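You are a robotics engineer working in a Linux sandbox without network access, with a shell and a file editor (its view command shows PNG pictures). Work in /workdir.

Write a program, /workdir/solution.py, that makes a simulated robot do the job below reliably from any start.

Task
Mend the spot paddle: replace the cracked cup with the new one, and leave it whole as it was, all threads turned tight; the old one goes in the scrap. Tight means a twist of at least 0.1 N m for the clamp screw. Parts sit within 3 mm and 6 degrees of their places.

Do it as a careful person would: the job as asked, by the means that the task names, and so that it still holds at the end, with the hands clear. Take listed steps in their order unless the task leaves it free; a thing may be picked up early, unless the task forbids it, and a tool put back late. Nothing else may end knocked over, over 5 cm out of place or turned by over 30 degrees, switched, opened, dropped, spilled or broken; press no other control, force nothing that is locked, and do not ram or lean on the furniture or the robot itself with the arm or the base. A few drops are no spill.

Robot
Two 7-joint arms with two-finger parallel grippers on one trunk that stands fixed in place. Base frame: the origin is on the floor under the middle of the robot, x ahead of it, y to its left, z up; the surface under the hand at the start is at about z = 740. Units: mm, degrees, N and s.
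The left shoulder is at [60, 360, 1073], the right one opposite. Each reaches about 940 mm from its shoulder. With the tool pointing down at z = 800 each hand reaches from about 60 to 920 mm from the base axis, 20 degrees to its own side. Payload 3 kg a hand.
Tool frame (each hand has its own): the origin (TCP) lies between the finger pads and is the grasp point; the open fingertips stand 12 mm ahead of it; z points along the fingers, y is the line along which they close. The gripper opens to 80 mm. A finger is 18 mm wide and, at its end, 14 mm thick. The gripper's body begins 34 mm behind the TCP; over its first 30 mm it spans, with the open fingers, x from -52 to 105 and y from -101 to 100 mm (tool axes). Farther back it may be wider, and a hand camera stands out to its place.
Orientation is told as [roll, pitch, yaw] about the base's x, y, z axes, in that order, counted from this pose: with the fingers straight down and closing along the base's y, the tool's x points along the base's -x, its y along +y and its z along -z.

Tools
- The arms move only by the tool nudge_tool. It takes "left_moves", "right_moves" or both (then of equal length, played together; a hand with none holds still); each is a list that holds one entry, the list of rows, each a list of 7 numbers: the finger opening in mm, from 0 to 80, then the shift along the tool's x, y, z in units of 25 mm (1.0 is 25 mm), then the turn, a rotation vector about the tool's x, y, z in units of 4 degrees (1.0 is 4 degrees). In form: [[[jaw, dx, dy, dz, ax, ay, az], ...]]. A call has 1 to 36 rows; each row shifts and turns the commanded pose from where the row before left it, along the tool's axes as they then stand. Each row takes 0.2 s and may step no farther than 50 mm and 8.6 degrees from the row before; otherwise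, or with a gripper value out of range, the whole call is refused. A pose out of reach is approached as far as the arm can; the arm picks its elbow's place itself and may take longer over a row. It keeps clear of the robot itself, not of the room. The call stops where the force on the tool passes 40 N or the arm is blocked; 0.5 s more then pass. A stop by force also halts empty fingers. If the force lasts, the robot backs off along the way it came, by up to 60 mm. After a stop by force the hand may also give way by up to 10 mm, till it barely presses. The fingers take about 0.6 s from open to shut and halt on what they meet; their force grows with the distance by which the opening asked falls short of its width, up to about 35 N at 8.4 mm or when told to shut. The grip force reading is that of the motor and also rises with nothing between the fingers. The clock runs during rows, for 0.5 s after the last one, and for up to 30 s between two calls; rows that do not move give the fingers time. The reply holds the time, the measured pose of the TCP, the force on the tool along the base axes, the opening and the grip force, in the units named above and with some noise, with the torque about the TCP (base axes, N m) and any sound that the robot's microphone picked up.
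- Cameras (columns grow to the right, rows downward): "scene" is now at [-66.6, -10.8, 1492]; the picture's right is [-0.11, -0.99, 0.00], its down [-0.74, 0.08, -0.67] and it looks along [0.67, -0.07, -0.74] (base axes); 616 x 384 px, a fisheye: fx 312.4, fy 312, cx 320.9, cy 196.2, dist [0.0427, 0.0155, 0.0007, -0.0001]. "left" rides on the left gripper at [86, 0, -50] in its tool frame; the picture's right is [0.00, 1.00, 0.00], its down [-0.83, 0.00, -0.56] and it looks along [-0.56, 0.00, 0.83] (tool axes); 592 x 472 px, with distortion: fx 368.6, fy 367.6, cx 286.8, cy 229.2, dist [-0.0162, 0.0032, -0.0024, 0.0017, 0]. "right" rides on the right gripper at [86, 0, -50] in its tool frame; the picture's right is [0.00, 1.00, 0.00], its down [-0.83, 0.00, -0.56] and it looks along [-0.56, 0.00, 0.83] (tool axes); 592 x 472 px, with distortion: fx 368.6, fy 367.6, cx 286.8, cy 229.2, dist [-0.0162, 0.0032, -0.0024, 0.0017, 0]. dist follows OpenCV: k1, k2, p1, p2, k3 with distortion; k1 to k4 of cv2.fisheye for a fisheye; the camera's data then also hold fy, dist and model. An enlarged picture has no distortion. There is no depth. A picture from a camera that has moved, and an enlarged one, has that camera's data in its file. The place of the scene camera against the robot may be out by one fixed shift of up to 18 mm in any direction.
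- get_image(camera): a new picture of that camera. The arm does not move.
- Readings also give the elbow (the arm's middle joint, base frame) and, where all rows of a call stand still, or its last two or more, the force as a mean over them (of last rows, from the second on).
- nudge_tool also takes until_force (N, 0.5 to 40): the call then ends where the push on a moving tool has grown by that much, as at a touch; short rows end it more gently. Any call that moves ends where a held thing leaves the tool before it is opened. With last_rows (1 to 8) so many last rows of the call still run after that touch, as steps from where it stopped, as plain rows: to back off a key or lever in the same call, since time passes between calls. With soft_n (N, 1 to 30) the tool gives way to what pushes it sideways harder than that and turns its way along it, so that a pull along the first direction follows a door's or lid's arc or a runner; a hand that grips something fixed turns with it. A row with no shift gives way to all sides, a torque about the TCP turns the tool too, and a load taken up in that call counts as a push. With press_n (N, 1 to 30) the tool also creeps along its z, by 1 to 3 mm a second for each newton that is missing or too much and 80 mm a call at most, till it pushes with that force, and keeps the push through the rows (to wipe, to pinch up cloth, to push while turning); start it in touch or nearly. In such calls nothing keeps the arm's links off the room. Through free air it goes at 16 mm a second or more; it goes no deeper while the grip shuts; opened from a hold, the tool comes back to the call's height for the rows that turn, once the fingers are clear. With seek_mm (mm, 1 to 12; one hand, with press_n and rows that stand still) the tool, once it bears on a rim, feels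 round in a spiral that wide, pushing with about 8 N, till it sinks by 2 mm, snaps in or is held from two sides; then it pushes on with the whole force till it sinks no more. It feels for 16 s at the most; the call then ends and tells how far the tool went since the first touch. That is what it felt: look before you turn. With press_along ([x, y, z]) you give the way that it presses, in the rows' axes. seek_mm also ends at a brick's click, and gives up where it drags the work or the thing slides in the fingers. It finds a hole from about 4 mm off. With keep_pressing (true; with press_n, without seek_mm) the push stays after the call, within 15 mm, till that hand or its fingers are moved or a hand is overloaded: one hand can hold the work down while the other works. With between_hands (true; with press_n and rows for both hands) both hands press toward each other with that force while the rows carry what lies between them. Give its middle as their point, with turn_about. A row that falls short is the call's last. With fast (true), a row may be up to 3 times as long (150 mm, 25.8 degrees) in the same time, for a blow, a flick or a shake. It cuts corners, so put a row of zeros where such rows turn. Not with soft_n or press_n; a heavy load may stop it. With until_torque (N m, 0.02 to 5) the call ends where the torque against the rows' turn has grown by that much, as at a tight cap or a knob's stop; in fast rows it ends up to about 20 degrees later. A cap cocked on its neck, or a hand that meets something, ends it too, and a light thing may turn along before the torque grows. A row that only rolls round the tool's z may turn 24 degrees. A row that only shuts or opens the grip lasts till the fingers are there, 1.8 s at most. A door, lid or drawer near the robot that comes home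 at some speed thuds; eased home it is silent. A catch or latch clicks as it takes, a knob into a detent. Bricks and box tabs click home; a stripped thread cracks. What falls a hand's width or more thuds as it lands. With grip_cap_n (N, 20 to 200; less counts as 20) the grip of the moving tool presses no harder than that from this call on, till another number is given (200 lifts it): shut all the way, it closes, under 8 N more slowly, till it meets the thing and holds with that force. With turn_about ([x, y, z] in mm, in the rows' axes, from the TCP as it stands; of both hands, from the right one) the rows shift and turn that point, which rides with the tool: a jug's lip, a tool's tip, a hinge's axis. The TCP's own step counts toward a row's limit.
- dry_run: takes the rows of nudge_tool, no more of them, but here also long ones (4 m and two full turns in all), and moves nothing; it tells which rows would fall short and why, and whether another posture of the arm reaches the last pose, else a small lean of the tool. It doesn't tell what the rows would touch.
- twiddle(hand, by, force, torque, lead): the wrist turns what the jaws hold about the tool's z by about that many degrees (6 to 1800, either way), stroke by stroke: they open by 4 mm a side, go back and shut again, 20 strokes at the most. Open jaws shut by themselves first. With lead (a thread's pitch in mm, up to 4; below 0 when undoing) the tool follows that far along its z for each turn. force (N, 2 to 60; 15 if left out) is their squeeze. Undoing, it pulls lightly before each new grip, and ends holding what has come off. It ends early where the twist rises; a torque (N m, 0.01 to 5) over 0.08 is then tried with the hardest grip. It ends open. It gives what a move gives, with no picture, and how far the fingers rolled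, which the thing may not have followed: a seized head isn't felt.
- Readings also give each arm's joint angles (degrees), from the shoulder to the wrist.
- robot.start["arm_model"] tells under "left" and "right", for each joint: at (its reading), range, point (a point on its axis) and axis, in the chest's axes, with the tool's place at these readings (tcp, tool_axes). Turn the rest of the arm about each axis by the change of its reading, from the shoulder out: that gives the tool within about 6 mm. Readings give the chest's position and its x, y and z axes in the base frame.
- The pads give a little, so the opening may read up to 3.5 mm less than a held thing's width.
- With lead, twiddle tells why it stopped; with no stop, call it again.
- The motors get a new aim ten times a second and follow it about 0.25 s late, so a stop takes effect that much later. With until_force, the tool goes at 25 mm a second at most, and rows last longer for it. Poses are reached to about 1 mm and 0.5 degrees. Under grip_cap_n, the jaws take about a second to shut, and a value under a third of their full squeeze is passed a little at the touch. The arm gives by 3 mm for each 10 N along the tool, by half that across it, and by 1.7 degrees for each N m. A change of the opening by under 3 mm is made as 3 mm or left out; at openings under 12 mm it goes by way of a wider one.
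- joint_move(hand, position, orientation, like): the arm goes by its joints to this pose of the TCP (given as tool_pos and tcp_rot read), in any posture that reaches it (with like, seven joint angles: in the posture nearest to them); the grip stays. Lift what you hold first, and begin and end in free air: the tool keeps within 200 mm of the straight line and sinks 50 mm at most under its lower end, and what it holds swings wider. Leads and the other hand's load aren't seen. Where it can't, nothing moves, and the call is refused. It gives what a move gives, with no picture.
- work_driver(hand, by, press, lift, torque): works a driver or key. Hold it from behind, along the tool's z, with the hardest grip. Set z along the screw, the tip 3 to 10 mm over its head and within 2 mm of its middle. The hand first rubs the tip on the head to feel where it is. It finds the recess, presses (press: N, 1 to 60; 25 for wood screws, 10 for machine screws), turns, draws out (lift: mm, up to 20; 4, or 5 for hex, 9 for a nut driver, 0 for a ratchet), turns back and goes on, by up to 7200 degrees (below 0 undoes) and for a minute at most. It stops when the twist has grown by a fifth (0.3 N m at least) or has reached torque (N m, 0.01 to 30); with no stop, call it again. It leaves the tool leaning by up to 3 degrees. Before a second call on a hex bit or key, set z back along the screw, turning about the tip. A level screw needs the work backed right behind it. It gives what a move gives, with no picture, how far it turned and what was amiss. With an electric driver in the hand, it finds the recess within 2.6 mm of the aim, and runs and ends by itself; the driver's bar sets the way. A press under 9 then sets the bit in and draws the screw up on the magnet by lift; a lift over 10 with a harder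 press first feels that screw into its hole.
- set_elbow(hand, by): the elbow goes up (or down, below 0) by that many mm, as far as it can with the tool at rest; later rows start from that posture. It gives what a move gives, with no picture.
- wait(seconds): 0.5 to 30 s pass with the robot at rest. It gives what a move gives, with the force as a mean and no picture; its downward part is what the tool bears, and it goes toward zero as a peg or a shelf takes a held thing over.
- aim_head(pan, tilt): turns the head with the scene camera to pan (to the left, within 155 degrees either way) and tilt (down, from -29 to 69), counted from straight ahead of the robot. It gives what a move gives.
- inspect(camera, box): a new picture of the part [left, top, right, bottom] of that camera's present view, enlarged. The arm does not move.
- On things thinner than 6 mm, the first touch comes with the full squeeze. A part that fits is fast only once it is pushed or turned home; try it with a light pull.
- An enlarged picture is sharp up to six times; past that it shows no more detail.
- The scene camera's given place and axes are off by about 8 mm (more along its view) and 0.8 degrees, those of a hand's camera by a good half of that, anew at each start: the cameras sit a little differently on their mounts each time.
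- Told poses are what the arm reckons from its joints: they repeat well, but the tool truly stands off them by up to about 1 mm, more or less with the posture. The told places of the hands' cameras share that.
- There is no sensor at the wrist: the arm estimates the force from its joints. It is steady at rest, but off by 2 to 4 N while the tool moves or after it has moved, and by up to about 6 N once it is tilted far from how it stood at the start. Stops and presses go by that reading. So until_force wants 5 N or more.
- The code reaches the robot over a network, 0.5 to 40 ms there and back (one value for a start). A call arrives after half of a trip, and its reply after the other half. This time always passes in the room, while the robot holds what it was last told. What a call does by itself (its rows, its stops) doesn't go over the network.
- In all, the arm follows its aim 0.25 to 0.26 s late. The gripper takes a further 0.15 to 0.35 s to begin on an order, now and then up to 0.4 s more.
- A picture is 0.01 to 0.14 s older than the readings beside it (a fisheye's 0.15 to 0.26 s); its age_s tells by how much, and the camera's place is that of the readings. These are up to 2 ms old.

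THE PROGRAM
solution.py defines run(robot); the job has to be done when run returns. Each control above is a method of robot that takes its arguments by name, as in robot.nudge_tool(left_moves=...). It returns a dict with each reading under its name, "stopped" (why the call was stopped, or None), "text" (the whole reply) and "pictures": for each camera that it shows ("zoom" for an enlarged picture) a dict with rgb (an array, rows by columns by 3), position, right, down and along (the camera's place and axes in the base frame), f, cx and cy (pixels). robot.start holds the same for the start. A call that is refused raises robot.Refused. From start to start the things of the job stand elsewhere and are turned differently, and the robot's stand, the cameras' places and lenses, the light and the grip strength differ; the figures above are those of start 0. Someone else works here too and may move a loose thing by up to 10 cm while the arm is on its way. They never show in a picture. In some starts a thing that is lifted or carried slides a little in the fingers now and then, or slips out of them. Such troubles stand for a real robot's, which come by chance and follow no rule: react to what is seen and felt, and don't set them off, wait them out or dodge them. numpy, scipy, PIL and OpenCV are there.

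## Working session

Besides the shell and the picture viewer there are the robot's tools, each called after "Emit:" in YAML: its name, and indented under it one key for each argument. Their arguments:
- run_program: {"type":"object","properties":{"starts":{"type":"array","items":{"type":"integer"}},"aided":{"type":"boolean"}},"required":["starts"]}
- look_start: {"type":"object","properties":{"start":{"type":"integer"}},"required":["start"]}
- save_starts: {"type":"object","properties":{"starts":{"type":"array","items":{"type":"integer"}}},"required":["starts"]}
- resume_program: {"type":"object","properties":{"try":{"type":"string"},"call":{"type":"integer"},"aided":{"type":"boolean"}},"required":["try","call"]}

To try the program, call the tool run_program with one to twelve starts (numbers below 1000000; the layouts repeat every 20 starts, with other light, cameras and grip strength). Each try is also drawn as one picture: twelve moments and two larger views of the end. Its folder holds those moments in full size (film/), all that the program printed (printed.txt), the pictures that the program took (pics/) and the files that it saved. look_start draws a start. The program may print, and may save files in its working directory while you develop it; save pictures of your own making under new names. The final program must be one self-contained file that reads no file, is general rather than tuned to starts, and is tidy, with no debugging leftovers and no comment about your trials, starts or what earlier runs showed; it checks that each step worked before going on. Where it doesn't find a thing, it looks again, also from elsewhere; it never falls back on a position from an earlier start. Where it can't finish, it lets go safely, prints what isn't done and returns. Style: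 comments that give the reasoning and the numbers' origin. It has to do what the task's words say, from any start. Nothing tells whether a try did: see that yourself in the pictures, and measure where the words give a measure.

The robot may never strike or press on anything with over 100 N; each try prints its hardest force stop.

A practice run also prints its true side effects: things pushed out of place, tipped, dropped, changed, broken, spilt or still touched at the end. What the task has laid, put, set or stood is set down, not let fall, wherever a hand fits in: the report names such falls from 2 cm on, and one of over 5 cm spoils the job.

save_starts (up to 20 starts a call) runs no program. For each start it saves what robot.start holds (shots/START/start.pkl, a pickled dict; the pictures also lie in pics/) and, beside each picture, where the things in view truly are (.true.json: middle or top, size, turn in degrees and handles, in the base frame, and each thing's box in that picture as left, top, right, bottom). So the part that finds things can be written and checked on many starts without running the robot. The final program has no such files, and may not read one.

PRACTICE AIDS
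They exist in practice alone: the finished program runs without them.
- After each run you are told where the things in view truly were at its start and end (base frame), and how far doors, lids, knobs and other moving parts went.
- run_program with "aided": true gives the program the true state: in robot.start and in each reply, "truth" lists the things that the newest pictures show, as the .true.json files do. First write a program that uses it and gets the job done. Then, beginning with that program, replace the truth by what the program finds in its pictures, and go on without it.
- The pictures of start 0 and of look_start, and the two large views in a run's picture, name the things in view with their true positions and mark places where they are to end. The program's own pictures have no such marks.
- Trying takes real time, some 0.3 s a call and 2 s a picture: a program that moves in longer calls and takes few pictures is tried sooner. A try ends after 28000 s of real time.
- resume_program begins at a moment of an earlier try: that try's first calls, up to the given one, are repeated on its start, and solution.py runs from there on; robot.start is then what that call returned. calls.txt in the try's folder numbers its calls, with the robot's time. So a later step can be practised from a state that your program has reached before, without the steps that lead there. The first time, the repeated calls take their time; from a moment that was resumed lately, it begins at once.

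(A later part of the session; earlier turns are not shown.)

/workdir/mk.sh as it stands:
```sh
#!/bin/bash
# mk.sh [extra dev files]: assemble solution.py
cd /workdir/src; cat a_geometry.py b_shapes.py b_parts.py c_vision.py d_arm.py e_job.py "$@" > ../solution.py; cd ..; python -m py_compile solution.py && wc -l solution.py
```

```bash
cd /workdir && cat src/e_job.py
```

```text
# ----------------------------------------------------------------------- job

HOVER = 45    # above a grasp, the whole part is in the picture
THREAD = 4    # a screw is in by 4 turns of 1 mm
SURE = 0.5    # right poses find 60 to 95 % of their edges and colours, wrong ones under half
# Holes take the pins from 1.3 mm off, so tries 1 mm apart leave no gap.
PECKS = [(0, 0), (0, 0), (0, 1), (0, -1), (1, 0), (-1, 0), (0, 2), (0, -2), (1.5, 1.5), (-1.5, -1.5), (1.5, -1.5), (-1.5, 1.5)]


class Bench:
    """What stands where, and the two arms that work on it."""

    def __init__(self, robot):
        self.robot, self.busy = robot, None
        self.left, self.right = Arm(robot, "left"), Arm(robot, "right")
        self.board, self.stand = Thing("board", BOARD + FITTINGS), Thing("stand", STAND)
        self.carrier, self.tray = Thing("carrier", CARRIER), Thing("scrap tray", TRAY, twins=spins(4))
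        self.old, self.new = cup_part("cracked cup", YELLOW), cup_part("new cup", BLUE)
        # The cup's wall leaves no room for a finger beside the strip, except at its end;
        # opened to 28 mm, that finger can feel the cup's flange.
        self.strip = flat_part("pad strip", slat(5, BLACK), 44, [-5, 0.9], (-46, -25, 0, 25), 28)
        self.bar = flat_part("clamp bar", slat(9, STEEL), 49, [-2.5, 4.5, 1], (0, -20, 20, -42))
        self.cover = flat_part("screw cover", COVER, 59, [2, 6], (0, -20, 20, -42))
        self.screws = [screw_part("left screw", 1), screw_part("right screw", -1)]
        stack = [self.old, self.strip, self.bar, *self.screws, self.cover]
        for part in stack:
            part.place = self.seat_of(part)
        self.things = [self.board, self.stand, self.carrier, self.tray, self.new, *stack]
        self.taken = Shape()  # places on the board that turned out not to be free

    # ------------------------------------------------------------ the scene

    def seat_of(self, part):
        """Strip and bar slide the last 7 mm down the pins alone, which lets the fingers hold them that much deeper."""
        return Place(self.carrier, part.seat, PIN_TOP - part.seat[2, 3], fall=7 if part in (self.strip, self.bar) else 0.7)

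    def shape_of(self, thing):
        """Its shape with all that sits on it."""
        return thing.shape + union(part.shape.at(part.place.offset) for part in self.things if part.place and part.place.base is thing)

    def around(self, *spared):
        """All that is known to stand there, but for these things and those in the hands."""
        spared += (self.left.load, self.right.load)
        pairs = [(thing, thing.place.base if thing.place else thing) for thing in self.things]
        return TABLE + union(thing.shape.at(thing.where) for thing, base in pairs
                             if base.pose is not None and not base.lost and thing not in spared and base not in spared)

    def obstacles(self, *spared):
        return self.around(*spared) + LEAFLET.at(self.board.pose)

    def go(self, arm, goal):
        """Takes an arm over everything to a pose, with the other one out of the way."""
        if self.busy not in (None, arm):
            self.park(self.busy)
        self.busy = arm
        # Each hand spans 200 mm, and a load sticks out beyond that.
        if norm((self.left.aim if arm is self.right else self.right.aim)[:2, 3] - goal[:2, 3]) < 260:
            return False
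        ceiling = self.around().points[:, 2].max(initial=BOARD_TOP + PIN_TOP) + 10
        for higher in 0, 40:
            if arm.travel(goal, ceiling + higher):
                return True
            arm.move(raised(arm.aim, 40))
        return False

    def park(self, arm):
        self.busy = None
        arm.travel(pose(420, 560 * arm.side, 1050) @ DOWN, BOARD_TOP + 130)

    # -------------------------------------------------------------- looking

    def orbit(self, arm, point, distance):
        """Three views of a point from three sides."""
        views, middle = [], arm.wrist_middle(point)
        for yaw in sorted((middle - 85, middle, middle + 85), reverse=arm.yaw > middle):
            goal = arm.lookout(point, distance, yaw)
            while self.board.pose is not None and arm.body.at(goal).room(self.obstacles()) < 25:
                goal = raised(goal, 20)
            self.go(arm, goal)
            views.append(arm.view())
        return views

    def calibrate(self, arm):
        """Finds carrier and board, and by them how the camera sits on this hand and tints its pictures."""
        shape = self.shape_of(self.carrier)
        for x, y in (500, 0), (550, 150), (550, -150), (400, 0), (650, 0):
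            point = np.array([x, y, BOARD_TOP])
            self.go(arm, arm.lookout(point, 450, 0))
            views = [arm.view()]
            floor = TABLE.at(pose(z=8))
            C = search(self.old.shape.at(self.old.seat) + COVER.at(self.cover.seat), [SAME], views, floor, point, 400)
            if C is None:
                continue
            C = level(C)
            views += self.orbit(arm, carry(C, np.array([-15, 0, 40])), 200)

            # Each view alone puts the carrier somewhere; the right mount makes them agree.
            def seen(view, p, T):
                return view.pose @ inv(view.pose @ nudge(p[:6])) @ T
            singly = [refine(shape, C, [view], [8, 8, 5, 0.7, 0.7, 1], Shape()) for view in views]
            marks = shape.points[::40]
            p = least_squares(lambda p: np.r_[
                np.concatenate([(view.pixels(marks, seen(view, p, C @ pose(*p[6:]))) - view.pixels(marks, T)).ravel() / 5
                                for view, T in zip(views, singly)]),
                p / [5, 5, 5, 0.6, 0.6, 0.6, 20, 20, 0.5, 5]], np.zeros(10), loss="soft_l1").x
            fix, C = nudge(p[:6]), C @ pose(*p[6:])
            for view in views:
                view.pose = view.pose @ fix

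            # Then all edges of all views settle mount, carrier and board together.
            board = BOARD + FITTINGS + STAND.at(STAND_AT)
            B = C @ inv(CARRIER_AT)
            if support(board, B, views, shape.at(C))[0] < SURE:
                B = refine(board, B, views, [50, 50, 0.3, 0.1, 0.1, 8], shape.at(C))
            p = adjust([(view, what, lambda p, view=view, T=T, k=k: seen(view, p, T @ pose(*p[k:k + 4])))
                        for view in views for what, T, k in ((shape, C, 6), (board, B, 10))],
                       np.zeros(14), [4, 4, 4, 0.5, 0.5, 0.5] + [3, 3, 0.3, 1] * 2, Shape(), (5, 4, 3, 2, 1.5))
            C, B = C @ pose(*p[6:10]), B @ pose(*p[10:])
            for view in views:
                view.pose = view.pose @ nudge(p[:6])
            if min(support(shape, C, views, Shape())[0], support(board, B, views, shape.at(C))[0]) > SURE:
                arm.mount = arm.mount @ fix @ nudge(p[:6])
                arm.cast = np.median(np.concatenate([view.tints_at(view.pixels(view.shown(BOARD, B, shape.at(C)).spots[:, :3], B))
                                                     for view in views]), axis=0) - COLOURS[SLATE, :3]
                self.carrier.pose, self.board.pose, self.stand.pose = C, B, B @ STAND_AT
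                return
        raise Trouble("the paddle was not found")

    def fit(self, thing, views, start=None, doubt=(3, 3, 0.5, 0.5, 0.5, 2)):
        """Corrects a thing's pose by the views; False if they don't show it there."""
        if thing is self.stand:
            start, doubt = self.board.pose @ STAND_AT, (1.1, 1.1, 0.2, 0.1, 0.1, 0.3)
        elif start is None:
            start = thing.pose
            if thing in (self.carrier, self.tray):
                start, doubt = level(start), (3, 3, 0.3, 0.2, 0.2, 1.5)
        shape, around = self.shape_of(thing), self.around(thing)
        T = refine(shape, start, views, doubt, around)
        edges, colours = support(shape, T, views, around)
        # A flat part finds its long edges also when it is far off along them.
        if edges < (0.75 if thing in (self.strip, self.bar, self.cover) else SURE) or colours < SURE:
            return False
        thing.pose, thing.lost = T, False
        return True

    def seek(self, thing, views, point, radius):
        """Searches the views for a thing; of its twin poses, the one nearest to the last is kept."""
        T = search(self.shape_of(thing), thing.lies, views, self.around(thing), point, radius)
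        if T is not None and thing.pose is not None:
            T = min((T @ twin for twin in thing.twins), key=lambda T: apart(T, thing.pose)[1])
        return T

    def find(self, arm, thing, haunts=()):
        """Looks for a thing where it was last, then over ever more of the table."""
        points = [carry(self.board.pose, np.array([x, y, 20]))
                  for x, y in ((0, 0), (60, 200), (-100, 180), (-100, -180), (60, -200), (-200, 0), (0, 380), (0, -380))]
        if thing.pose is not None:
            last = np.r_[carry(thing.pose, thing.shape.middle)[:2], BOARD_TOP + 20]
            points = [last] + sorted(points, key=lambda point: norm(point - last))
        for point in points:
            views, shape, around = self.orbit(arm, point, 260), self.shape_of(thing), self.around(thing)
            found = [refine(shape, T, views, [2] * 6, around) for T in haunts] + [self.seek(thing, views, point, 170)]
            shares = [0 if T is None else np.prod(support(shape, T, views, around)) for T in found]
            T = found[np.argmax(shares)]
            if max(shares) > 0.3 and self.fit(thing, self.orbit(arm, carry(T, shape.middle), 170), T, [2] * 6):
                return
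        raise Trouble(f"the {thing.name} was not found")

    def survey(self):
        """Finds the loose things."""
        middle = self.board.pose[:3, 3]
        self.go(self.left, self.left.lookout(middle + [40, 0, 0], 450, 0))
        views = [self.left.view()]
        for thing in self.tray, self.new:
            T = self.seek(thing, views, middle, 450)
            if T is None or tilt(T) > 4 or not self.fit(thing, views, level(T) @ pose(z=-thing.shape.points[:, 2].min()), (3, 3, 0.3, 0.3, 0.3, 2)):
                thing.pose = T
                self.find(self.left, thing)

    # ------------------------------------------------------ moving the parts

    def room(self, arm, T, grip, obstacles):
        """The room for the hand, open and shut, that holds a thing at T in this way."""
        body = hand(grip.opening) + hand(grip.width)
        return body.at(T @ grip.tool).room(obstacles) if arm.reaches(T @ grip.tool) else -np.inf

    def choose_grip(self, arm, thing, place):
        """The first grip with room both here and at the place; else the one with most room here."""
        obstacles, T = self.obstacles(thing), thing.where
        rooms = {grip: self.room(arm, T, grip, obstacles) for grip in thing.grips}
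        for twin in thing.twins:
            for grip in thing.grips:
                if rooms[grip] > 0.3 and self.room(arm, place.release @ twin, grip, obstacles) > 0:
                    return grip
        grip = max(thing.grips, key=lambda grip: min(rooms[grip], 1))
        if rooms[grip] < -2:
            raise Trouble(f"the {thing.name} lies so that it cannot be grasped")
        return grip

    def choose_twin(self, arm, thing, grip, place):
        """The way round that leaves the hand most room at the place; 1 mm is enough."""
        obstacles = self.obstacles(thing)
        return max(thing.twins, key=lambda twin: round(min(1, self.room(arm, place.release @ twin, grip, obstacles)), 1))

    def spare_place(self, arm, thing):
        """A free pair of rests, else a free patch of the board, that the hand can get at."""
        if thing in self.screws:
            return Place(self.stand, STAND_HOLES[self.screws.index(thing)], 23, fall=4)
        height = -thing.shape.points[:, 2].min()
        patches = [pose(x, y, height, yaw) for yaw in (0, 90, -90, 180) for x in range(-150, 160, 20) for y in range(-270, 280, 20)]
        here = inv(self.board.pose) @ thing.where
        patches.sort(key=lambda T: norm(T[:2, 3] - here[:2, 3]) + abs(heading(T)))
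        obstacles, loose = self.obstacles(thing), self.obstacles(thing, self.board) + self.taken
        fittings = FITTINGS.at(self.board.pose)
        for offset in RESTS * (thing in (self.cover, self.bar, self.strip)) + patches:
            T, shape = self.board.pose @ offset, thing.shape.at(offset)
            # The screwdriver lies along the board's right edge.
            inside = np.all(abs(shape.points[:, :2] - [0, 55]) < [170, 235])
            if (inside and shape.at(self.board.pose).room(loose if offset[2, 3] == 8 else loose + fittings) > 7
                    and (not arm.load or self.room(arm, T, arm.grip, obstacles) > -1)
                    and any(self.room(arm, T, grip, obstacles) > 0.3 for grip in thing.grips)):
                return Place(self.board, offset, play=np.inf)
        raise Trouble(f"there is no free place for the {thing.name}")

    def confirm(self, arm, thing, place):
        """Measures a place with the hand still empty, since the thing will hide much of it.

        The hand looks from where it will come with the thing, so that the camera's errors cancel.
        """
        for searched in False, True:
            if place.base.lost:
                self.find(arm, place.base)
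            grip = self.choose_grip(arm, thing, place)
            self.go(arm, raised(place.pose, place.depth + HOVER) @ self.choose_twin(arm, thing, grip, place) @ grip.tool)
            place.base.lost = not (self.fit(place.base, [arm.view()]) or searched)
            if not place.base.lost:
                return

    def locate(self, arm, thing, place, haunts):
        """Brings the open hand over a thing and measures where that is.  Gives the grip to take it by."""
        whole = thing.place.base if thing.place else thing
        for searched in False, True:
            for lost in place.base, whole:
                if lost.lost:
                    self.find(arm, lost, haunts if lost is thing else ())
            grip = self.choose_grip(arm, thing, place)
            arm.jaw = grip.opening
            if not self.go(arm, thing.where @ grip.tool @ pose(z=-HOVER)):
                raise Mishap(f"the hand did not get to the {thing.name}")
            views = [arm.view()]
            whole.lost = not (self.fit(whole, views) or searched or whole is self.stand)
            if whole is thing and not thing.lost and place.base in (self.carrier, self.tray) and norm((thing.pose - place.pose)[:3, 3]) < 20:
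                place.base.lost = not (self.fit(place.base, views) or searched)
            if not (whole.lost or place.base.lost):
                return grip

    def pick(self, arm, thing, grip):
        T = thing.where
        goal = T @ grip.tool
        arm.jaw = grip.opening
        arm.move(goal @ pose(z=-16))
        short = arm.lower(goal @ pose(z=-2))
        if short < 1.5:
            # Where the tips have to get within a hair of something, they feel for it.
            near = self.room(arm, raised(T, -1.5), grip, self.obstacles(thing)) < 0
            short = arm.touch(raised(goal, -0.9)) if near else 0
            short *= short > -1.6  # else they felt nothing
            arm.move(raised(goal, short), 1.5, free=False)
        if short > 2.5:
            raise Mishap(f"the fingers met something beside the {thing.name}")
        arm.grip = Grip(inv(T) @ arm.pose, grip.opening, grip.width)
        arm.set_jaw(0)
        thing.loosen()
        if not arm.grasps():
            raise Mishap(f"the fingers missed the {thing.name}")
        # The fingers centre the thing between them and turn it square to them.
        slid = as_nudge(inv(grip.tool) @ arm.grip.tool) * [1, 0, 1, 0, 1, 0]
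        arm.load, arm.grip.tool = thing, grip.tool @ nudge(slid)
        # What jams on the pins takes the carrier along, which drags the arm down by 4 mm
        # or more.  The cover is pulled briskly, so that the carrier's inertia helps.
        goal = arm.aim
        for height in 9, 18, 27, 36:
            if not arm.move(raised(goal, height), 9 if thing is self.cover else 4.5, free=False) or arm.lag < -3:
                arm.load = None
                arm.lower(goal)
                raise Mishap(f"the {thing.name} did not come free")
        arm.heard = ""

    def put(self, arm, place):
        """Lines the load up over a place and lowers it; where it misses, it is tried a little aside."""
        thing = arm.load
        twin = self.choose_twin(arm, thing, arm.grip, place)
        for peck in PECKS if place.play < 3 else PECKS[:1]:
            self.line_up(arm, place, twin)
            grip = arm.grip.tool
            end = place.pose @ pose(*peck) @ twin @ grip
            for height in 6, 3:
                arm.move(raised(end, place.depth + height), rest=1)
            if place.base is self.carrier and norm(grip[:2, 3]) > 10:
                # Held beside its holes, a part that misses the pins tips in the
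                # fingers under less force than the arm can feel.  But it shows.
                arm.lower(raised(end, max(place.depth - 6, place.fall)))
                arm.check_grip()
            if apart(grip, arm.grip.tool)[1] < 2.5 and arm.lower(raised(end, place.fall)) < 1.8:
                arm.load, thing.pose = None, place.pose @ twin
                return self.let_go(arm)
            arm.move(raised(arm.aim, place.depth + 5), 4)
        self.avoid(thing, place)
        raise Mishap(f"the {thing.name} did not go into its place")

    def line_up(self, arm, place, twin):
        """Brings the load 16 mm over the way in, and measures it and the place till both stay as they are."""
        thing = arm.load

        def over():
            return raised(place.pose, place.depth + 16) @ twin @ arm.grip.tool
        for _ in range(4):
            goal = over()
            # A hand that leans much sees too little of the carrier, and has little room there.
            if (self.room(arm, place.release @ twin, arm.grip, self.obstacles()) < -1.5
                    or place.base is self.carrier and tilt(goal) < 170):
                raise Mishap(f"the {thing.name} has to be taken another way")
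            if not self.go(arm, goal):
                self.avoid(thing, place)
                raise Mishap(f"the hand did not get the {thing.name} to its place")
            arm.check_grip()
            # A cup hides all of the carrier, and the other parts too much of it to trust a wide correction.
            if place.play < 3 and thing is not self.new:
                seen = self.fit(place.base, [arm.view()], place.base.pose, (0.6, 0.6, 0.2, 0.1, 0.1, 0.4))
                if not seen and place.base is self.carrier:
                    raise Mishap("the carrier is not where it was")
            if max(apart(goal, over())) < 4:
                return

    def avoid(self, thing, place):
        if place.base is self.board:
            self.taken += thing.shape.at(place.pose)

    def let_go(self, arm):
        """Opens the fingers and draws them straight back."""
        arm.set_jaw(max(arm.grip.opening if arm.grip else 18, arm.jaw))
        arm.move(arm.aim @ pose(z=-30))

    def bring(self, arm, thing, place):
        """Gets a thing to a place, whatever happens on the way.  Each round begins with a look."""
        haunts, doubtful = [thing.where, place.pose], [place]
        for _ in range(10):
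            try:
                if arm.load:
                    self.put(arm, self.spare_place(arm, thing))
                if thing.lost:
                    self.find(arm, thing, haunts)
                for other in doubtful:
                    if other.base in (self.carrier, self.tray):
                        self.confirm(arm, thing, other)
                doubtful = []
                grip = self.locate(arm, thing, place, haunts)
                if not thing.place and place.holds(thing):
                    thing.place = place if place.play < 3 else None
                    return
                self.pick(arm, thing, grip)
                self.put(arm, place)
            except Mishap as mishap:
                print(f"Trying again: {mishap}.")
                doubtful = [place] if place.base is self.carrier else [self.seat_of(thing), place]
                if not arm.load:
                    self.let_go(arm)
        raise Trouble(f"the {thing.name} could not be put in its place")

    def mouth_of(self, screw):
        """Where it stands on its thread before that has taken."""
        return Place(self.carrier, raised(screw.seat, THREAD), 23 - THREAD)

    def set_aside(self, arm, thing):
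        self.bring(arm, thing, self.spare_place(arm, thing))

    def seat(self, thing):
        self.bring(self.left, thing, self.seat_of(thing))

    def close_up(self):
        """The cover rests on its catch, 1 mm high, and snaps past it at 12 to 20 N.  11 mm of push are about 30 N."""
        arm = self.left
        self.seat(self.cover)
        arm.set_jaw(0)
        for y in 0, 25, -25:
            top = self.cover.where @ pose(0, y, 12 + 12, -90) @ DOWN
            if self.go(arm, raised(top, 5)):
                arm.move(raised(top, -11), 0.7, rest=2, free=False)
                arm.move(raised(top, 15), 4)
            if "snap" in arm.heard:
                return
        raise Trouble("the cover did not snap home")

    def scrap(self):
        """The cup's middle, 41 mm from its holes, goes over the middle of the tray's 4 mm floor."""
        obstacles = self.obstacles(self.old)
        places = [Place(self.tray, spin @ pose(41, 0, 4 + 22.7), 21, 15) for spin in spins(4)]
        self.bring(self.right, self.old, max(places, key=lambda place: min(1, self.room(self.right, place.pose, self.old.grips[0], obstacles))))

    # ----------------------------------------------------------- the screws

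    def straddle(self, screw, yaw):
        """Sets the open fingers round a screw in the carrier, their tips 0.9 mm over the bar."""
        arm, tool = self.right, screw.seat @ pose(0, 0, 12, yaw) @ DOWN
        arm.grip = screw.grips[0]
        for _ in range(4):
            arm.set_jaw(arm.grip.opening)
            self.go(arm, raised(self.carrier.pose @ tool, HOVER))
            if not self.fit(self.carrier, [arm.view()]):
                self.find(arm, self.carrier)
                continue
            goal = self.carrier.pose @ tool
            arm.move(raised(goal, 12))
            bar = arm.lower(raised(goal, 3)) + 3
            bar = arm.touch(goal) if bar < 4.5 else bar
            if abs(bar) < 2:
                arm.move(raised(goal, bar + 2), 2, free=False)
                arm.move(raised(goal, bar + 0.9), 2)
                return
        raise Trouble(f"the fingers did not get round the {screw.name}")

    def spin(self, screw, way, strokes):
        """Turns a screw with the finger tips, 80 degrees a stroke: more would meet a pin.  Ends gripping it."""
        arm, step = self.right, way * np.array([0, 0, 20 / 360, 0, 0, 20])
        stroke = [(0, step)] * 4 + [(18, STILL)] + [(18, -step)] * 4 + [(0, STILL)]
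        for _ in range(10):
            self.straddle(screw, 90 + 40 * way)
            going = arm.set_jaw(0) and arm.grasps()
            while going and strokes > 0:
                going = arm.send(stroke * 3) and arm.grasps() and apart(arm.pose, arm.aim)[0] < 2.5
                strokes -= 3 if going else 1
            if going:
                return
        raise Trouble(f"the {screw.name} could not be turned")

    def undo(self, screw):
        """4 turns are 18 strokes.  A screw that is free follows a lift of 3 mm."""
        arm = self.right
        for strokes in 21, 6, 6, 6:
            self.spin(screw, -1, strokes)
            grasp = arm.aim
            arm.move(raised(grasp, 3), 1.5, free=False)
            free = arm.lag > -1.5 and arm.grasps()
            arm.move(grasp, 1.5, free=False)
            if free:
                self.let_go(arm)
                screw.place = self.mouth_of(screw)
                return self.set_aside(arm, screw)
        raise Trouble(f"the {screw.name} did not come loose")

    def proud(self):
        """How far the head just let go of stands above the bar, felt with shut fingers.  It is 4 mm high."""
        arm, grasp = self.right, self.right.pose
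        arm.set_jaw(18)
        arm.move(raised(grasp, 12))
        arm.set_jaw(0)
        height = arm.touch(raised(grasp, 4 - 0.9))
        arm.move(raised(grasp, 30))
        return height

    def do_up(self, screw):
        """Turns a screw down, and on till the fingers slip on it, which they do at about 0.2 N m."""
        arm = self.right
        self.bring(arm, screw, self.mouth_of(screw))
        for strokes in 21, 9, 9, 9, None:
            if strokes is None:
                raise Trouble(f"the {screw.name} did not go down")
            self.spin(screw, 1, strokes)
            if self.proud() < 1:
                break
        screw.place = self.seat_of(screw)
        # 6 strokes make up for that last millimetre.  The wrist's estimate of
        # the twist strays by 0.1 N m, so it may take some tries to confirm it.
        for strokes in 6, *[0, 3] * 5:
            self.spin(screw, 1, strokes)
            arm.reply = self.robot.twiddle(hand=arm.name, by=70, force=35, torque=0.11, lead=1)
            tight = "torque" in str(arm.reply["stopped"])
            arm.resync()
            self.let_go(arm)
            if tight:
                return
        raise Trouble(f"the {screw.name} did not get tight")

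    def leave(self):
        """Sets down what is still held, opens the hands and takes them away."""
        for arm in self.left, self.right:
            if arm is not self.busy:
                continue
            try:
                if arm.load:
                    self.put(arm, self.spare_place(arm, arm.load))
            except (Mishap, Trouble):
                if arm.load:
                    arm.lower(raised(arm.aim, BOARD_TOP - arm.body.at(arm.aim).points[:, 2].min()))
            arm.load = None
            self.let_go(arm)
            self.park(arm)


def run(robot):
    bench = Bench(robot)
    left, right, screws = bench.left, bench.right, bench.screws
    steps = [("clear the view", bench.park, left),
             ("find the paddle with the right hand", bench.calibrate, right),
             ("find the paddle with the left hand", bench.calibrate, left),
             ("find the scrap tray and the new cup", bench.survey),
             ("take the cover off", bench.set_aside, left, bench.cover),
             *[(f"take the {screw.name} out", bench.undo, screw) for screw in screws],
             *[(f"take the {part.name} off", bench.set_aside, left, part) for part in (bench.bar, bench.strip)],
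             ("scrap the cracked cup", bench.scrap),
             *[(f"fit the {part.name}", bench.seat, part) for part in (bench.new, bench.strip, bench.bar)],
             *[(f"do up the {screw.name}", bench.do_up, screw) for screw in screws],
             ("press the cover on", bench.close_up)]
    try:
        while steps:
            _, step, *arguments = steps[0]
            step(*arguments)
            steps.pop(0)
        print("The paddle is mended.")
    except (Mishap, Trouble, robot.Refused) as reason:
        print(f"Giving up: {reason}. Not done: {'; '.join(step[0] for step in steps)}.")
    finally:
        bench.leave()
```

```bash
cd /workdir && ./mk.sh x_dev.py && cp solution.py tmp/solution_034.py && cat src/a_geometry.py src/b_shapes.py src/b_parts.py
```

```text
1424 solution.py
"""Mend the spot paddle: put the new cup in place of the cracked one.

Cover, screws, clamp bar and pad strip come off the carrier's two pins, the
cups are changed, and all goes back in reverse order.  The left hand moves the
flat parts and the new cup; the right one turns the screws with its finger tips
and scraps the old cup.  Things are found by laying their shapes over the hand
cameras' pictures: before each grasp, in the hand, and after letting go.

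Units are mm, degrees and N.  Poses are 4 x 4 matrices.
"""
from dataclasses import dataclass
from functools import lru_cache
from itertools import product

import cv2
import numpy as np
from scipy.optimize import least_squares
from scipy.spatial.transform import Rotation


class Mishap(Exception):
    """A step did not work, but may when tried again."""


class Trouble(Exception):
    """The job cannot go on."""


# ------------------------------------------------------------------ geometry

inv, norm = np.linalg.inv, np.linalg.norm
random = np.random.default_rng(0)
SAME, STILL = np.eye(4), np.zeros(6)
DOWN = np.diag([-1.0, 1.0, -1.0, 1.0])  # the tool at roll, pitch, yaw = 0


def nudge(v):
    """The pose of a shift v[:3] and a rotation vector v[3:], or a stack of them."""
    v = np.array(v, float)
    T = np.zeros(v.shape[:-1] + (4, 4))
    T[..., :3, :3] = Rotation.from_rotvec(v[..., 3:], degrees=True).as_matrix()
    T[..., :3, 3], T[..., 3, 3] = v[..., :3], 1
    return T


def as_nudge(T):
    return np.r_[T[:3, 3], Rotation.from_matrix(T[:3, :3]).as_rotvec(degrees=True)]


def pose(x=0.0, y=0.0, z=0.0, yaw=0.0):
    return nudge([x, y, z, 0, 0, yaw])


def turn(x=0.0, y=0.0, z=0.0):
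    return nudge([0, 0, 0, x, y, z])


def raised(T, dz):
    return pose(z=dz) @ T


def carry(T, points):
    return points @ T[:3, :3].T + T[:3, 3]


def heading(T):
    """The yaw, read from the y axis, which stays level when a tool pitches."""
    return np.degrees(np.arctan2(-T[0, 1], T[1, 1]))


def tilt(T):
    """The angle between the pose's z axis and the upright."""
    return np.degrees(np.arccos(np.clip(T[2, 2], -1, 1)))


def level(T):
    """The pose stood upright on the board."""
    return pose(*T[:2, 3], BOARD_TOP, heading(T))


def wrap(angle):
    return (angle + 180) % 360 - 180


def apart(A, B):
    """The distance and the angle between two poses."""
    v = as_nudge(inv(A) @ B)
    return norm(v[:3]), norm(v[3:])


# -------------------------------------------------------------------- shapes

class Shape:
    """What a thing shows and what it hides, in its own frame.

    A row of `edges` is a point, the edge's direction there, the normals of
    the two faces that meet in it, and 1 if it shows only as an outline.
    A row of `spots` is a point on a face, its normal and its colour.
    `solids` are boxes, each a pose and three half sizes.
    """

    def __init__(self, edges=(), spots=(), solids=()):
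        self.edges = np.reshape(edges, (-1, 13))
        self.spots = np.reshape(spots, (-1, 7))
        self.solids = list(solids)

    def __add__(self, other):
        return Shape(np.r_[self.edges, other.edges], np.r_[self.spots, other.spots], self.solids + other.solids)

    def at(self, T):
        def moved(rows):
            vectors = rows[:, :-1].reshape(-1, 3) @ T[:3, :3].T
            rows = np.c_[vectors.reshape(len(rows), rows.shape[1] - 1), rows[:, -1]]
            rows[:, :3] += T[:3, 3]
            return rows
        return Shape(moved(self.edges), moved(self.spots), [(T @ S, half) for S, half in self.solids])

    @property
    def points(self):
        return self.edges[:, :3]

    @property
    def middle(self):
        return (self.points.min(0) + self.points.max(0)) / 2

    def distances(self, points):
        """How far each point is outside the solids; below 0 inside."""
        return np.min([np.max(abs(carry(inv(S), points)) - half, axis=1) for S, half in self.solids], axis=0)

    def room(self, other):
        """The least gap between two shapes; below 0 where they overlap."""
        return min(self.distances(other.points).min(initial=np.inf), other.distances(self.points).min())

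    def outside(self):
        """The shape without what is buried in it."""
        def free(points, ways):
            return np.all([self.distances(points + reach * ways) > 0 for reach in (1.5, 4, 8, 12)], axis=0)
        return Shape(self.edges[free(self.points, self.edges[:, 6:9] + self.edges[:, 9:12])],
                     self.spots[free(self.spots[:, :3], self.spots[:, 3:6])], self.solids)


def union(shapes):
    return sum(shapes, Shape())


def spread(low, high, step):
    """Points about `step` apart that keep half a step off both ends."""
    count = max(2, round((high - low) / step))
    return low + (np.arange(count) + 0.5) * (high - low) / count


def box(x, y, z, colour=None, rounded=0.0, step=3.0):
    low, high = np.transpose([x, y, z]).astype(float)
    middle, half, axes = (low + high) / 2, (high - low) / 2, np.eye(3)
    # A rounded edge has no crease to see; three outlines stand in for it.
    sectors = np.radians([(0, 30), (30, 60), (60, 90)] if rounded else [(0, 90)])
    edges, spots = [], []
    for i, j, k in (0, 1, 2), (1, 2, 0), (2, 0, 1):
        for a, b in product((axes[j], -axes[j]), (axes[k], -axes[k])):
            for first, last in sectors:
                n1, n2, out = (a * np.cos(t) + b * np.sin(t) for t in (first, last, (first + last) / 2))
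                corner = middle + (a + b) * (half - rounded) + out * rounded
                edges += [np.r_[corner + axes[i] * s, axes[i], n1, n2, rounded > 0]
                          for s in spread(rounded - half[i], half[i] - rounded, step)]
        if colour is not None and min(half[j], half[k]) > 4:
            spots += [np.r_[middle + n * half + axes[j] * s + axes[k] * t, n, colour] for n in (axes[i], -axes[i])
                      for s in spread(-half[j], half[j], 3 * step) for t in spread(-half[k], half[k], 3 * step)]
    return Shape(edges, spots, [(pose(*middle), half - 0.2 * rounded)])


def tub(x, y, z, wall, colour, step=3.0):
    """A box that is open at the top."""
    outer = box(x, y, z, colour, step=step)
    (x0, x1), (y0, y1) = np.add([x, y], [wall, -wall])
    rim = box((x0, x1), (y0, y1), z, step=step).edges
    rim = rim[np.isclose(rim[:, 2], z[1])]
    rim[:, 6:12] = 0, 0, 1, 0, 0, 1
    sides = (x, y, (z[0], z[0] + wall)), ((x[0], x0), y, z), ((x1, x[1]), y, z), (x, (y[0], y0), z), (x, (y1, y[1]), z)
    outer.spots[outer.spots[:, 5] > 0, 2] = z[0] + wall  # from the lid to the floor
    return Shape(np.r_[outer.edges, rim], outer.spots, [box(*side, step=99).solids[0] for side in sides])


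def spokes(count):
    angles = np.arange(count) * 2 * np.pi / count
    return np.c_[np.cos(angles), np.sin(angles), 0 * angles]


def ring(x, y, z, radius, facing=1):
    """The rim of a hole in a face that looks up (or down)."""
    up = np.array([0, 0, facing])
    return Shape([np.r_[[x, y, z] + radius * out, np.cross(up, out), up, up, 0] for out in spokes(12)])


def rod(x, y, z, radius, step=2.0):
    """The outline of an upright cylinder."""
    rays = spokes(20)
    edges = [np.r_[[x, y, height] + radius * (a + b) / norm(a + b), 0, 0, 1, a, b, 1]
             for a, b in zip(rays, np.roll(rays, 1, 0)) for height in spread(*z, step)]
    return Shape(edges, solids=[(pose(x, y, np.mean(z)), np.array([0.75 * radius, 0.75 * radius, np.ptp(z) / 2]))])


def disc(x, y, z, radius, facing=1):
    """The rim of a cylinder's end."""
    up = np.array([0, 0, facing])
    return Shape([np.r_[[x, y, z] + radius * out, np.cross(up, out), up, out, 0] for out in spokes(20)])


# ------------------------------------------------- the parts, as they measure

# A colour is log(red / green), log(blue / green) and log(brightness), then how
# far each of them strays with light, shade and gloss.
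SLATE, WHITE, STEEL, BLACK, PURPLE, YELLOW, BLUE, RED = range(8)
COLOURS = np.array([(-0.12, 0.03, 4.50, 0.09, 0.09, 0.7), (0.01, -0.04, 4.95, 0.10, 0.11, 0.7),
                    (0.01, -0.03, 4.70, 0.09, 0.13, 0.9), (0.00, 0.00, 3.50, 0.15, 0.15, 0.6),
                    (0.38, 0.26, 4.35, 0.30, 0.27, 0.9), (0.14, -0.65, 4.55, 0.22, 0.45, 1.0),
                    (-0.39, 0.20, 4.45, 0.21, 0.20, 0.9), (1.05, -0.09, 4.10, 0.85, 0.30, 1.3)])

BOARD_TOP = 748  # an 8 mm board on the table at z = 740
PIN_TOP = 63     # above the carrier's foot
PIN_Y, SCREW_Y = 14, 36  # from the middle of the stack


def holes(z, facing=1):
    return union(ring(0, side * y, z, radius, facing) for side in (1, -1) for y, radius in ((PIN_Y, 3.0), (SCREW_Y, 3.5)))


def slat(thickness, colour):
    return box((-11, 11), (-50, 50), (0, thickness), colour) + holes(thickness) + holes(0, -1)


def cup(colour):
    return box((-17, 11), (-50, 50), (0, 3), colour) + holes(3) + holes(0, -1) + tub((-93, -17), (-36, 36), (-22.7, 11), 3, colour)


@lru_cache(None)
def hand(gap):
    """Fingers, body, the box on its back and the camera, in the tool's frame."""
    finger = box((-9.5, 9.5), (0, 14), (-12, 12), step=4) + box((-11, 11), (2, 26), (-35, -12), step=6)
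    return (union(finger.at(turn(z=a) @ pose(y=gap / 2)) for a in (0, 180)) + box((-26, 26), (-101, 101), (-110, -34), step=8)
            + box((-56, -26), (-20, 20), (-90, -45), step=12) + box((66, 110), (-20, 20), (-90, -36), step=12))


# Each part of the stack has its origin on its underside, between the pins.
CARRIER = (box((-103, 47), (-70, 70), (0, 8.5), WHITE, rounded=3.5, step=4) + box((-15, 23), (-52, 52), (8.5, 41), STEEL)
           + rod(0, 0, (23, 45), 8, step=3).at(nudge([0, 0, 24, 0, 90, 0]))
           + union(rod(0, side * PIN_Y, (41, PIN_TOP - 1), 2.5) + ring(0, side * PIN_Y, PIN_TOP, 1.7) + ring(0, side * SCREW_Y, 41, 3)
                   for side in (1, -1)))
SKIRT = box((-11, 11), (-50, 50), (0, 8), PURPLE)  # of the cover, whose rounded cap hides the skirt's upper edges
COVER = Shape(SKIRT.edges[SKIRT.points[:, 2] < 8], SKIRT.spots, SKIRT.solids) + box((-11, 11), (-50, 50), (8, 12), PURPLE, rounded=1.5)
SCREW = (rod(0, 0, (0, 2.5), 5.5, step=1.2) + disc(0, 0, 4, 4.35) + disc(0, 0, 2.5, 5.5) + disc(0, 0, 0, 5.5, -1)
         + rod(0, 0, (-21.8, 0), 3) + disc(0, 0, -21.8, 3, -1) + disc(0, 0, -22.8, 2.2, -1)
         + Shape(spots=[np.r_[0, 0, z, n, STEEL] for z in (-20, -15, -10, -5, 2) for n in spokes(4)]))
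TRAY = tub((-69.6, 69.6), (-69.6, 69.6), (0, 24.7), 2.3, RED, step=5)

# The board, from the middle of its top, bears a stand with two holes for the
# screws, three pairs of rests for the flat parts, and two ledges for cups.
BOARD = (box((-170, 170), (-290, 290), (-8, 0), rounded=2.3, step=10)
         + Shape(spots=[(x, y, 0, 0, 0, 1, SLATE) for x in range(-150, 50, 40) for y in (-110, -90, 90, 110, 130)]))
STAND_AT, STAND_HOLES = pose(-70, -157.5), [pose(0, side * 22.5, 25) for side in (1, -1)]
STAND = box((-8.5, 8.5), (-31.1, 31.1), (0, 25), STEEL) + union(ring(0, 0, 0, 3.3).at(hole) for hole in STAND_HOLES)
RESTS = [pose(x, 190, 8) for x in (-122, -65, -8)]
FITTINGS = (union(box((-11, 11), (y - 4, y + 4), (-8, 0), step=4).at(rest) for rest in RESTS for y in (-25, 25))
            + union(box((144.5, 156.5), (y - 30, y + 30), (0, 22.7), step=4) for y in (30, 200)))
CARRIER_AT = pose(-30)
# The leaflet leans back by 36 degrees behind the board; this is as near as it may stand.
LEAFLET = box((0, 20), (-265, 265), (0, 330), step=20).at(nudge([185, 0, -8, 0, 36, 0]))
TABLE = Shape(solids=[(pose(z=BOARD_TOP - 58), np.array([2000, 2000, 50]))])


@dataclass(eq=False)
class Grip:
    tool: np.ndarray  # the tool's pose in the thing's frame
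    opening: int      # of the fingers as they come and go
    width: float      # of what they shut on


@dataclass(eq=False)
class Thing:
    name: str
    shape: Shape
    grips: list = ()         # the best first
    twins: list = (SAME,)    # turns that leave it looking the same
    lies: list = (SAME,)     # the attitudes that it can come to rest in
    seat: np.ndarray = None  # its place on the carrier
    pose: np.ndarray = None  # while it is loose
    place: "Place" = None    # while it sits on pins or in a hole, and so goes with their base
    lost: bool = False       # dropped, or not where it was thought to be

    @property
    def where(self):
        return self.place.pose if self.place else self.pose

    def loosen(self):
        self.pose, self.place = self.where, None


@dataclass(eq=False)
class Place:
    base: Thing
    offset: np.ndarray
    depth: float = 0   # how far the thing has to be let in, over pins or into a hole
    play: float = 2.5  # how far off it may end
    fall: float = 0.7  # how far above its place it is let go, to spare the arm a knock

    @property
    def pose(self):
        return self.base.pose @ self.offset

    @property
    def release(self):
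        return raised(self.pose, self.fall)

    def holds(self, thing):
        """Whether the thing is there.  Those set aside may as well lie 8 mm lower, beside their rests."""
        middle = thing.shape.middle
        off = carry(inv(self.pose) @ thing.where, middle) - middle
        return norm(off[:2]) < self.play and abs(off[2]) < min(self.play, 11) and tilt(thing.where) < min(2 * self.play, 12)


def spins(count):
    return [turn(z=angle) for angle in sorted(wrap(np.arange(count) * 360 / count), key=abs)]


def flat_part(name, shape, seat, tips, along, opening=34):
    """The fingers come down to `tips` above its underside, at one of these places along it.

    The leaning grips are for a part that has come to lie aslant.
    """
    grips = [Grip(spin @ pose(0, y, 12 + z, -90) @ DOWN @ turn(y=lean), opening, 22)
             for lean in (0, 20, -20) for z in tips for y in along for spin in spins(2)]
    return Thing(name, shape, grips, spins(2), [turn(x=angle) for angle in (0, 0, 15, 30, 45)] + [turn(y=90)], pose(z=seat))


def cup_part(name, colour):
    """It is taken across its box, or else by one of its walls."""
    grips = [Grip(pose(x, 0, z, yaw) @ DOWN, 80, 72) for yaw in (180, 0) for z in (6, 14) for x in (-55, -35, -75)]
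    grips += [Grip(pose(x, y, 12, yaw + half) @ DOWN, 16, 3) for half in (0, 180)
              for x, y, yaw in ((-55, 34.5, 180), (-55, -34.5, 180), (-91.5, 0, 90))]
    grips += [Grip(pose(-55, 0, 0) @ turn(y=lean) @ pose(yaw=yaw) @ DOWN, 80, 72) for lean in (20, -20, 45, -45) for yaw in (180, 0)]
    lies = [SAME] * 4 + [turn(**{axis: angle}) for axis in "xy" for angle in (25, -25, 90, -90)] + [turn(x=180)]
    return Thing(name, cup(colour), grips, lies=lies, seat=pose(z=41))


def screw_part(name, side):
    """It is taken by its head: deeply where that stands proud, else with the very tips, one of which can feel the stand."""
    grips = [Grip(spin @ pose(0, 0, z, yaw) @ DOWN, 18, 11) for z, yaw in ((9.5, 90), (12.9, 0)) for spin in spins(8)]
    return Thing(name, SCREW, grips, spins(8), [turn(x=84)] * 4 + [turn(x=180)], pose(0, side * SCREW_Y, 58))
```

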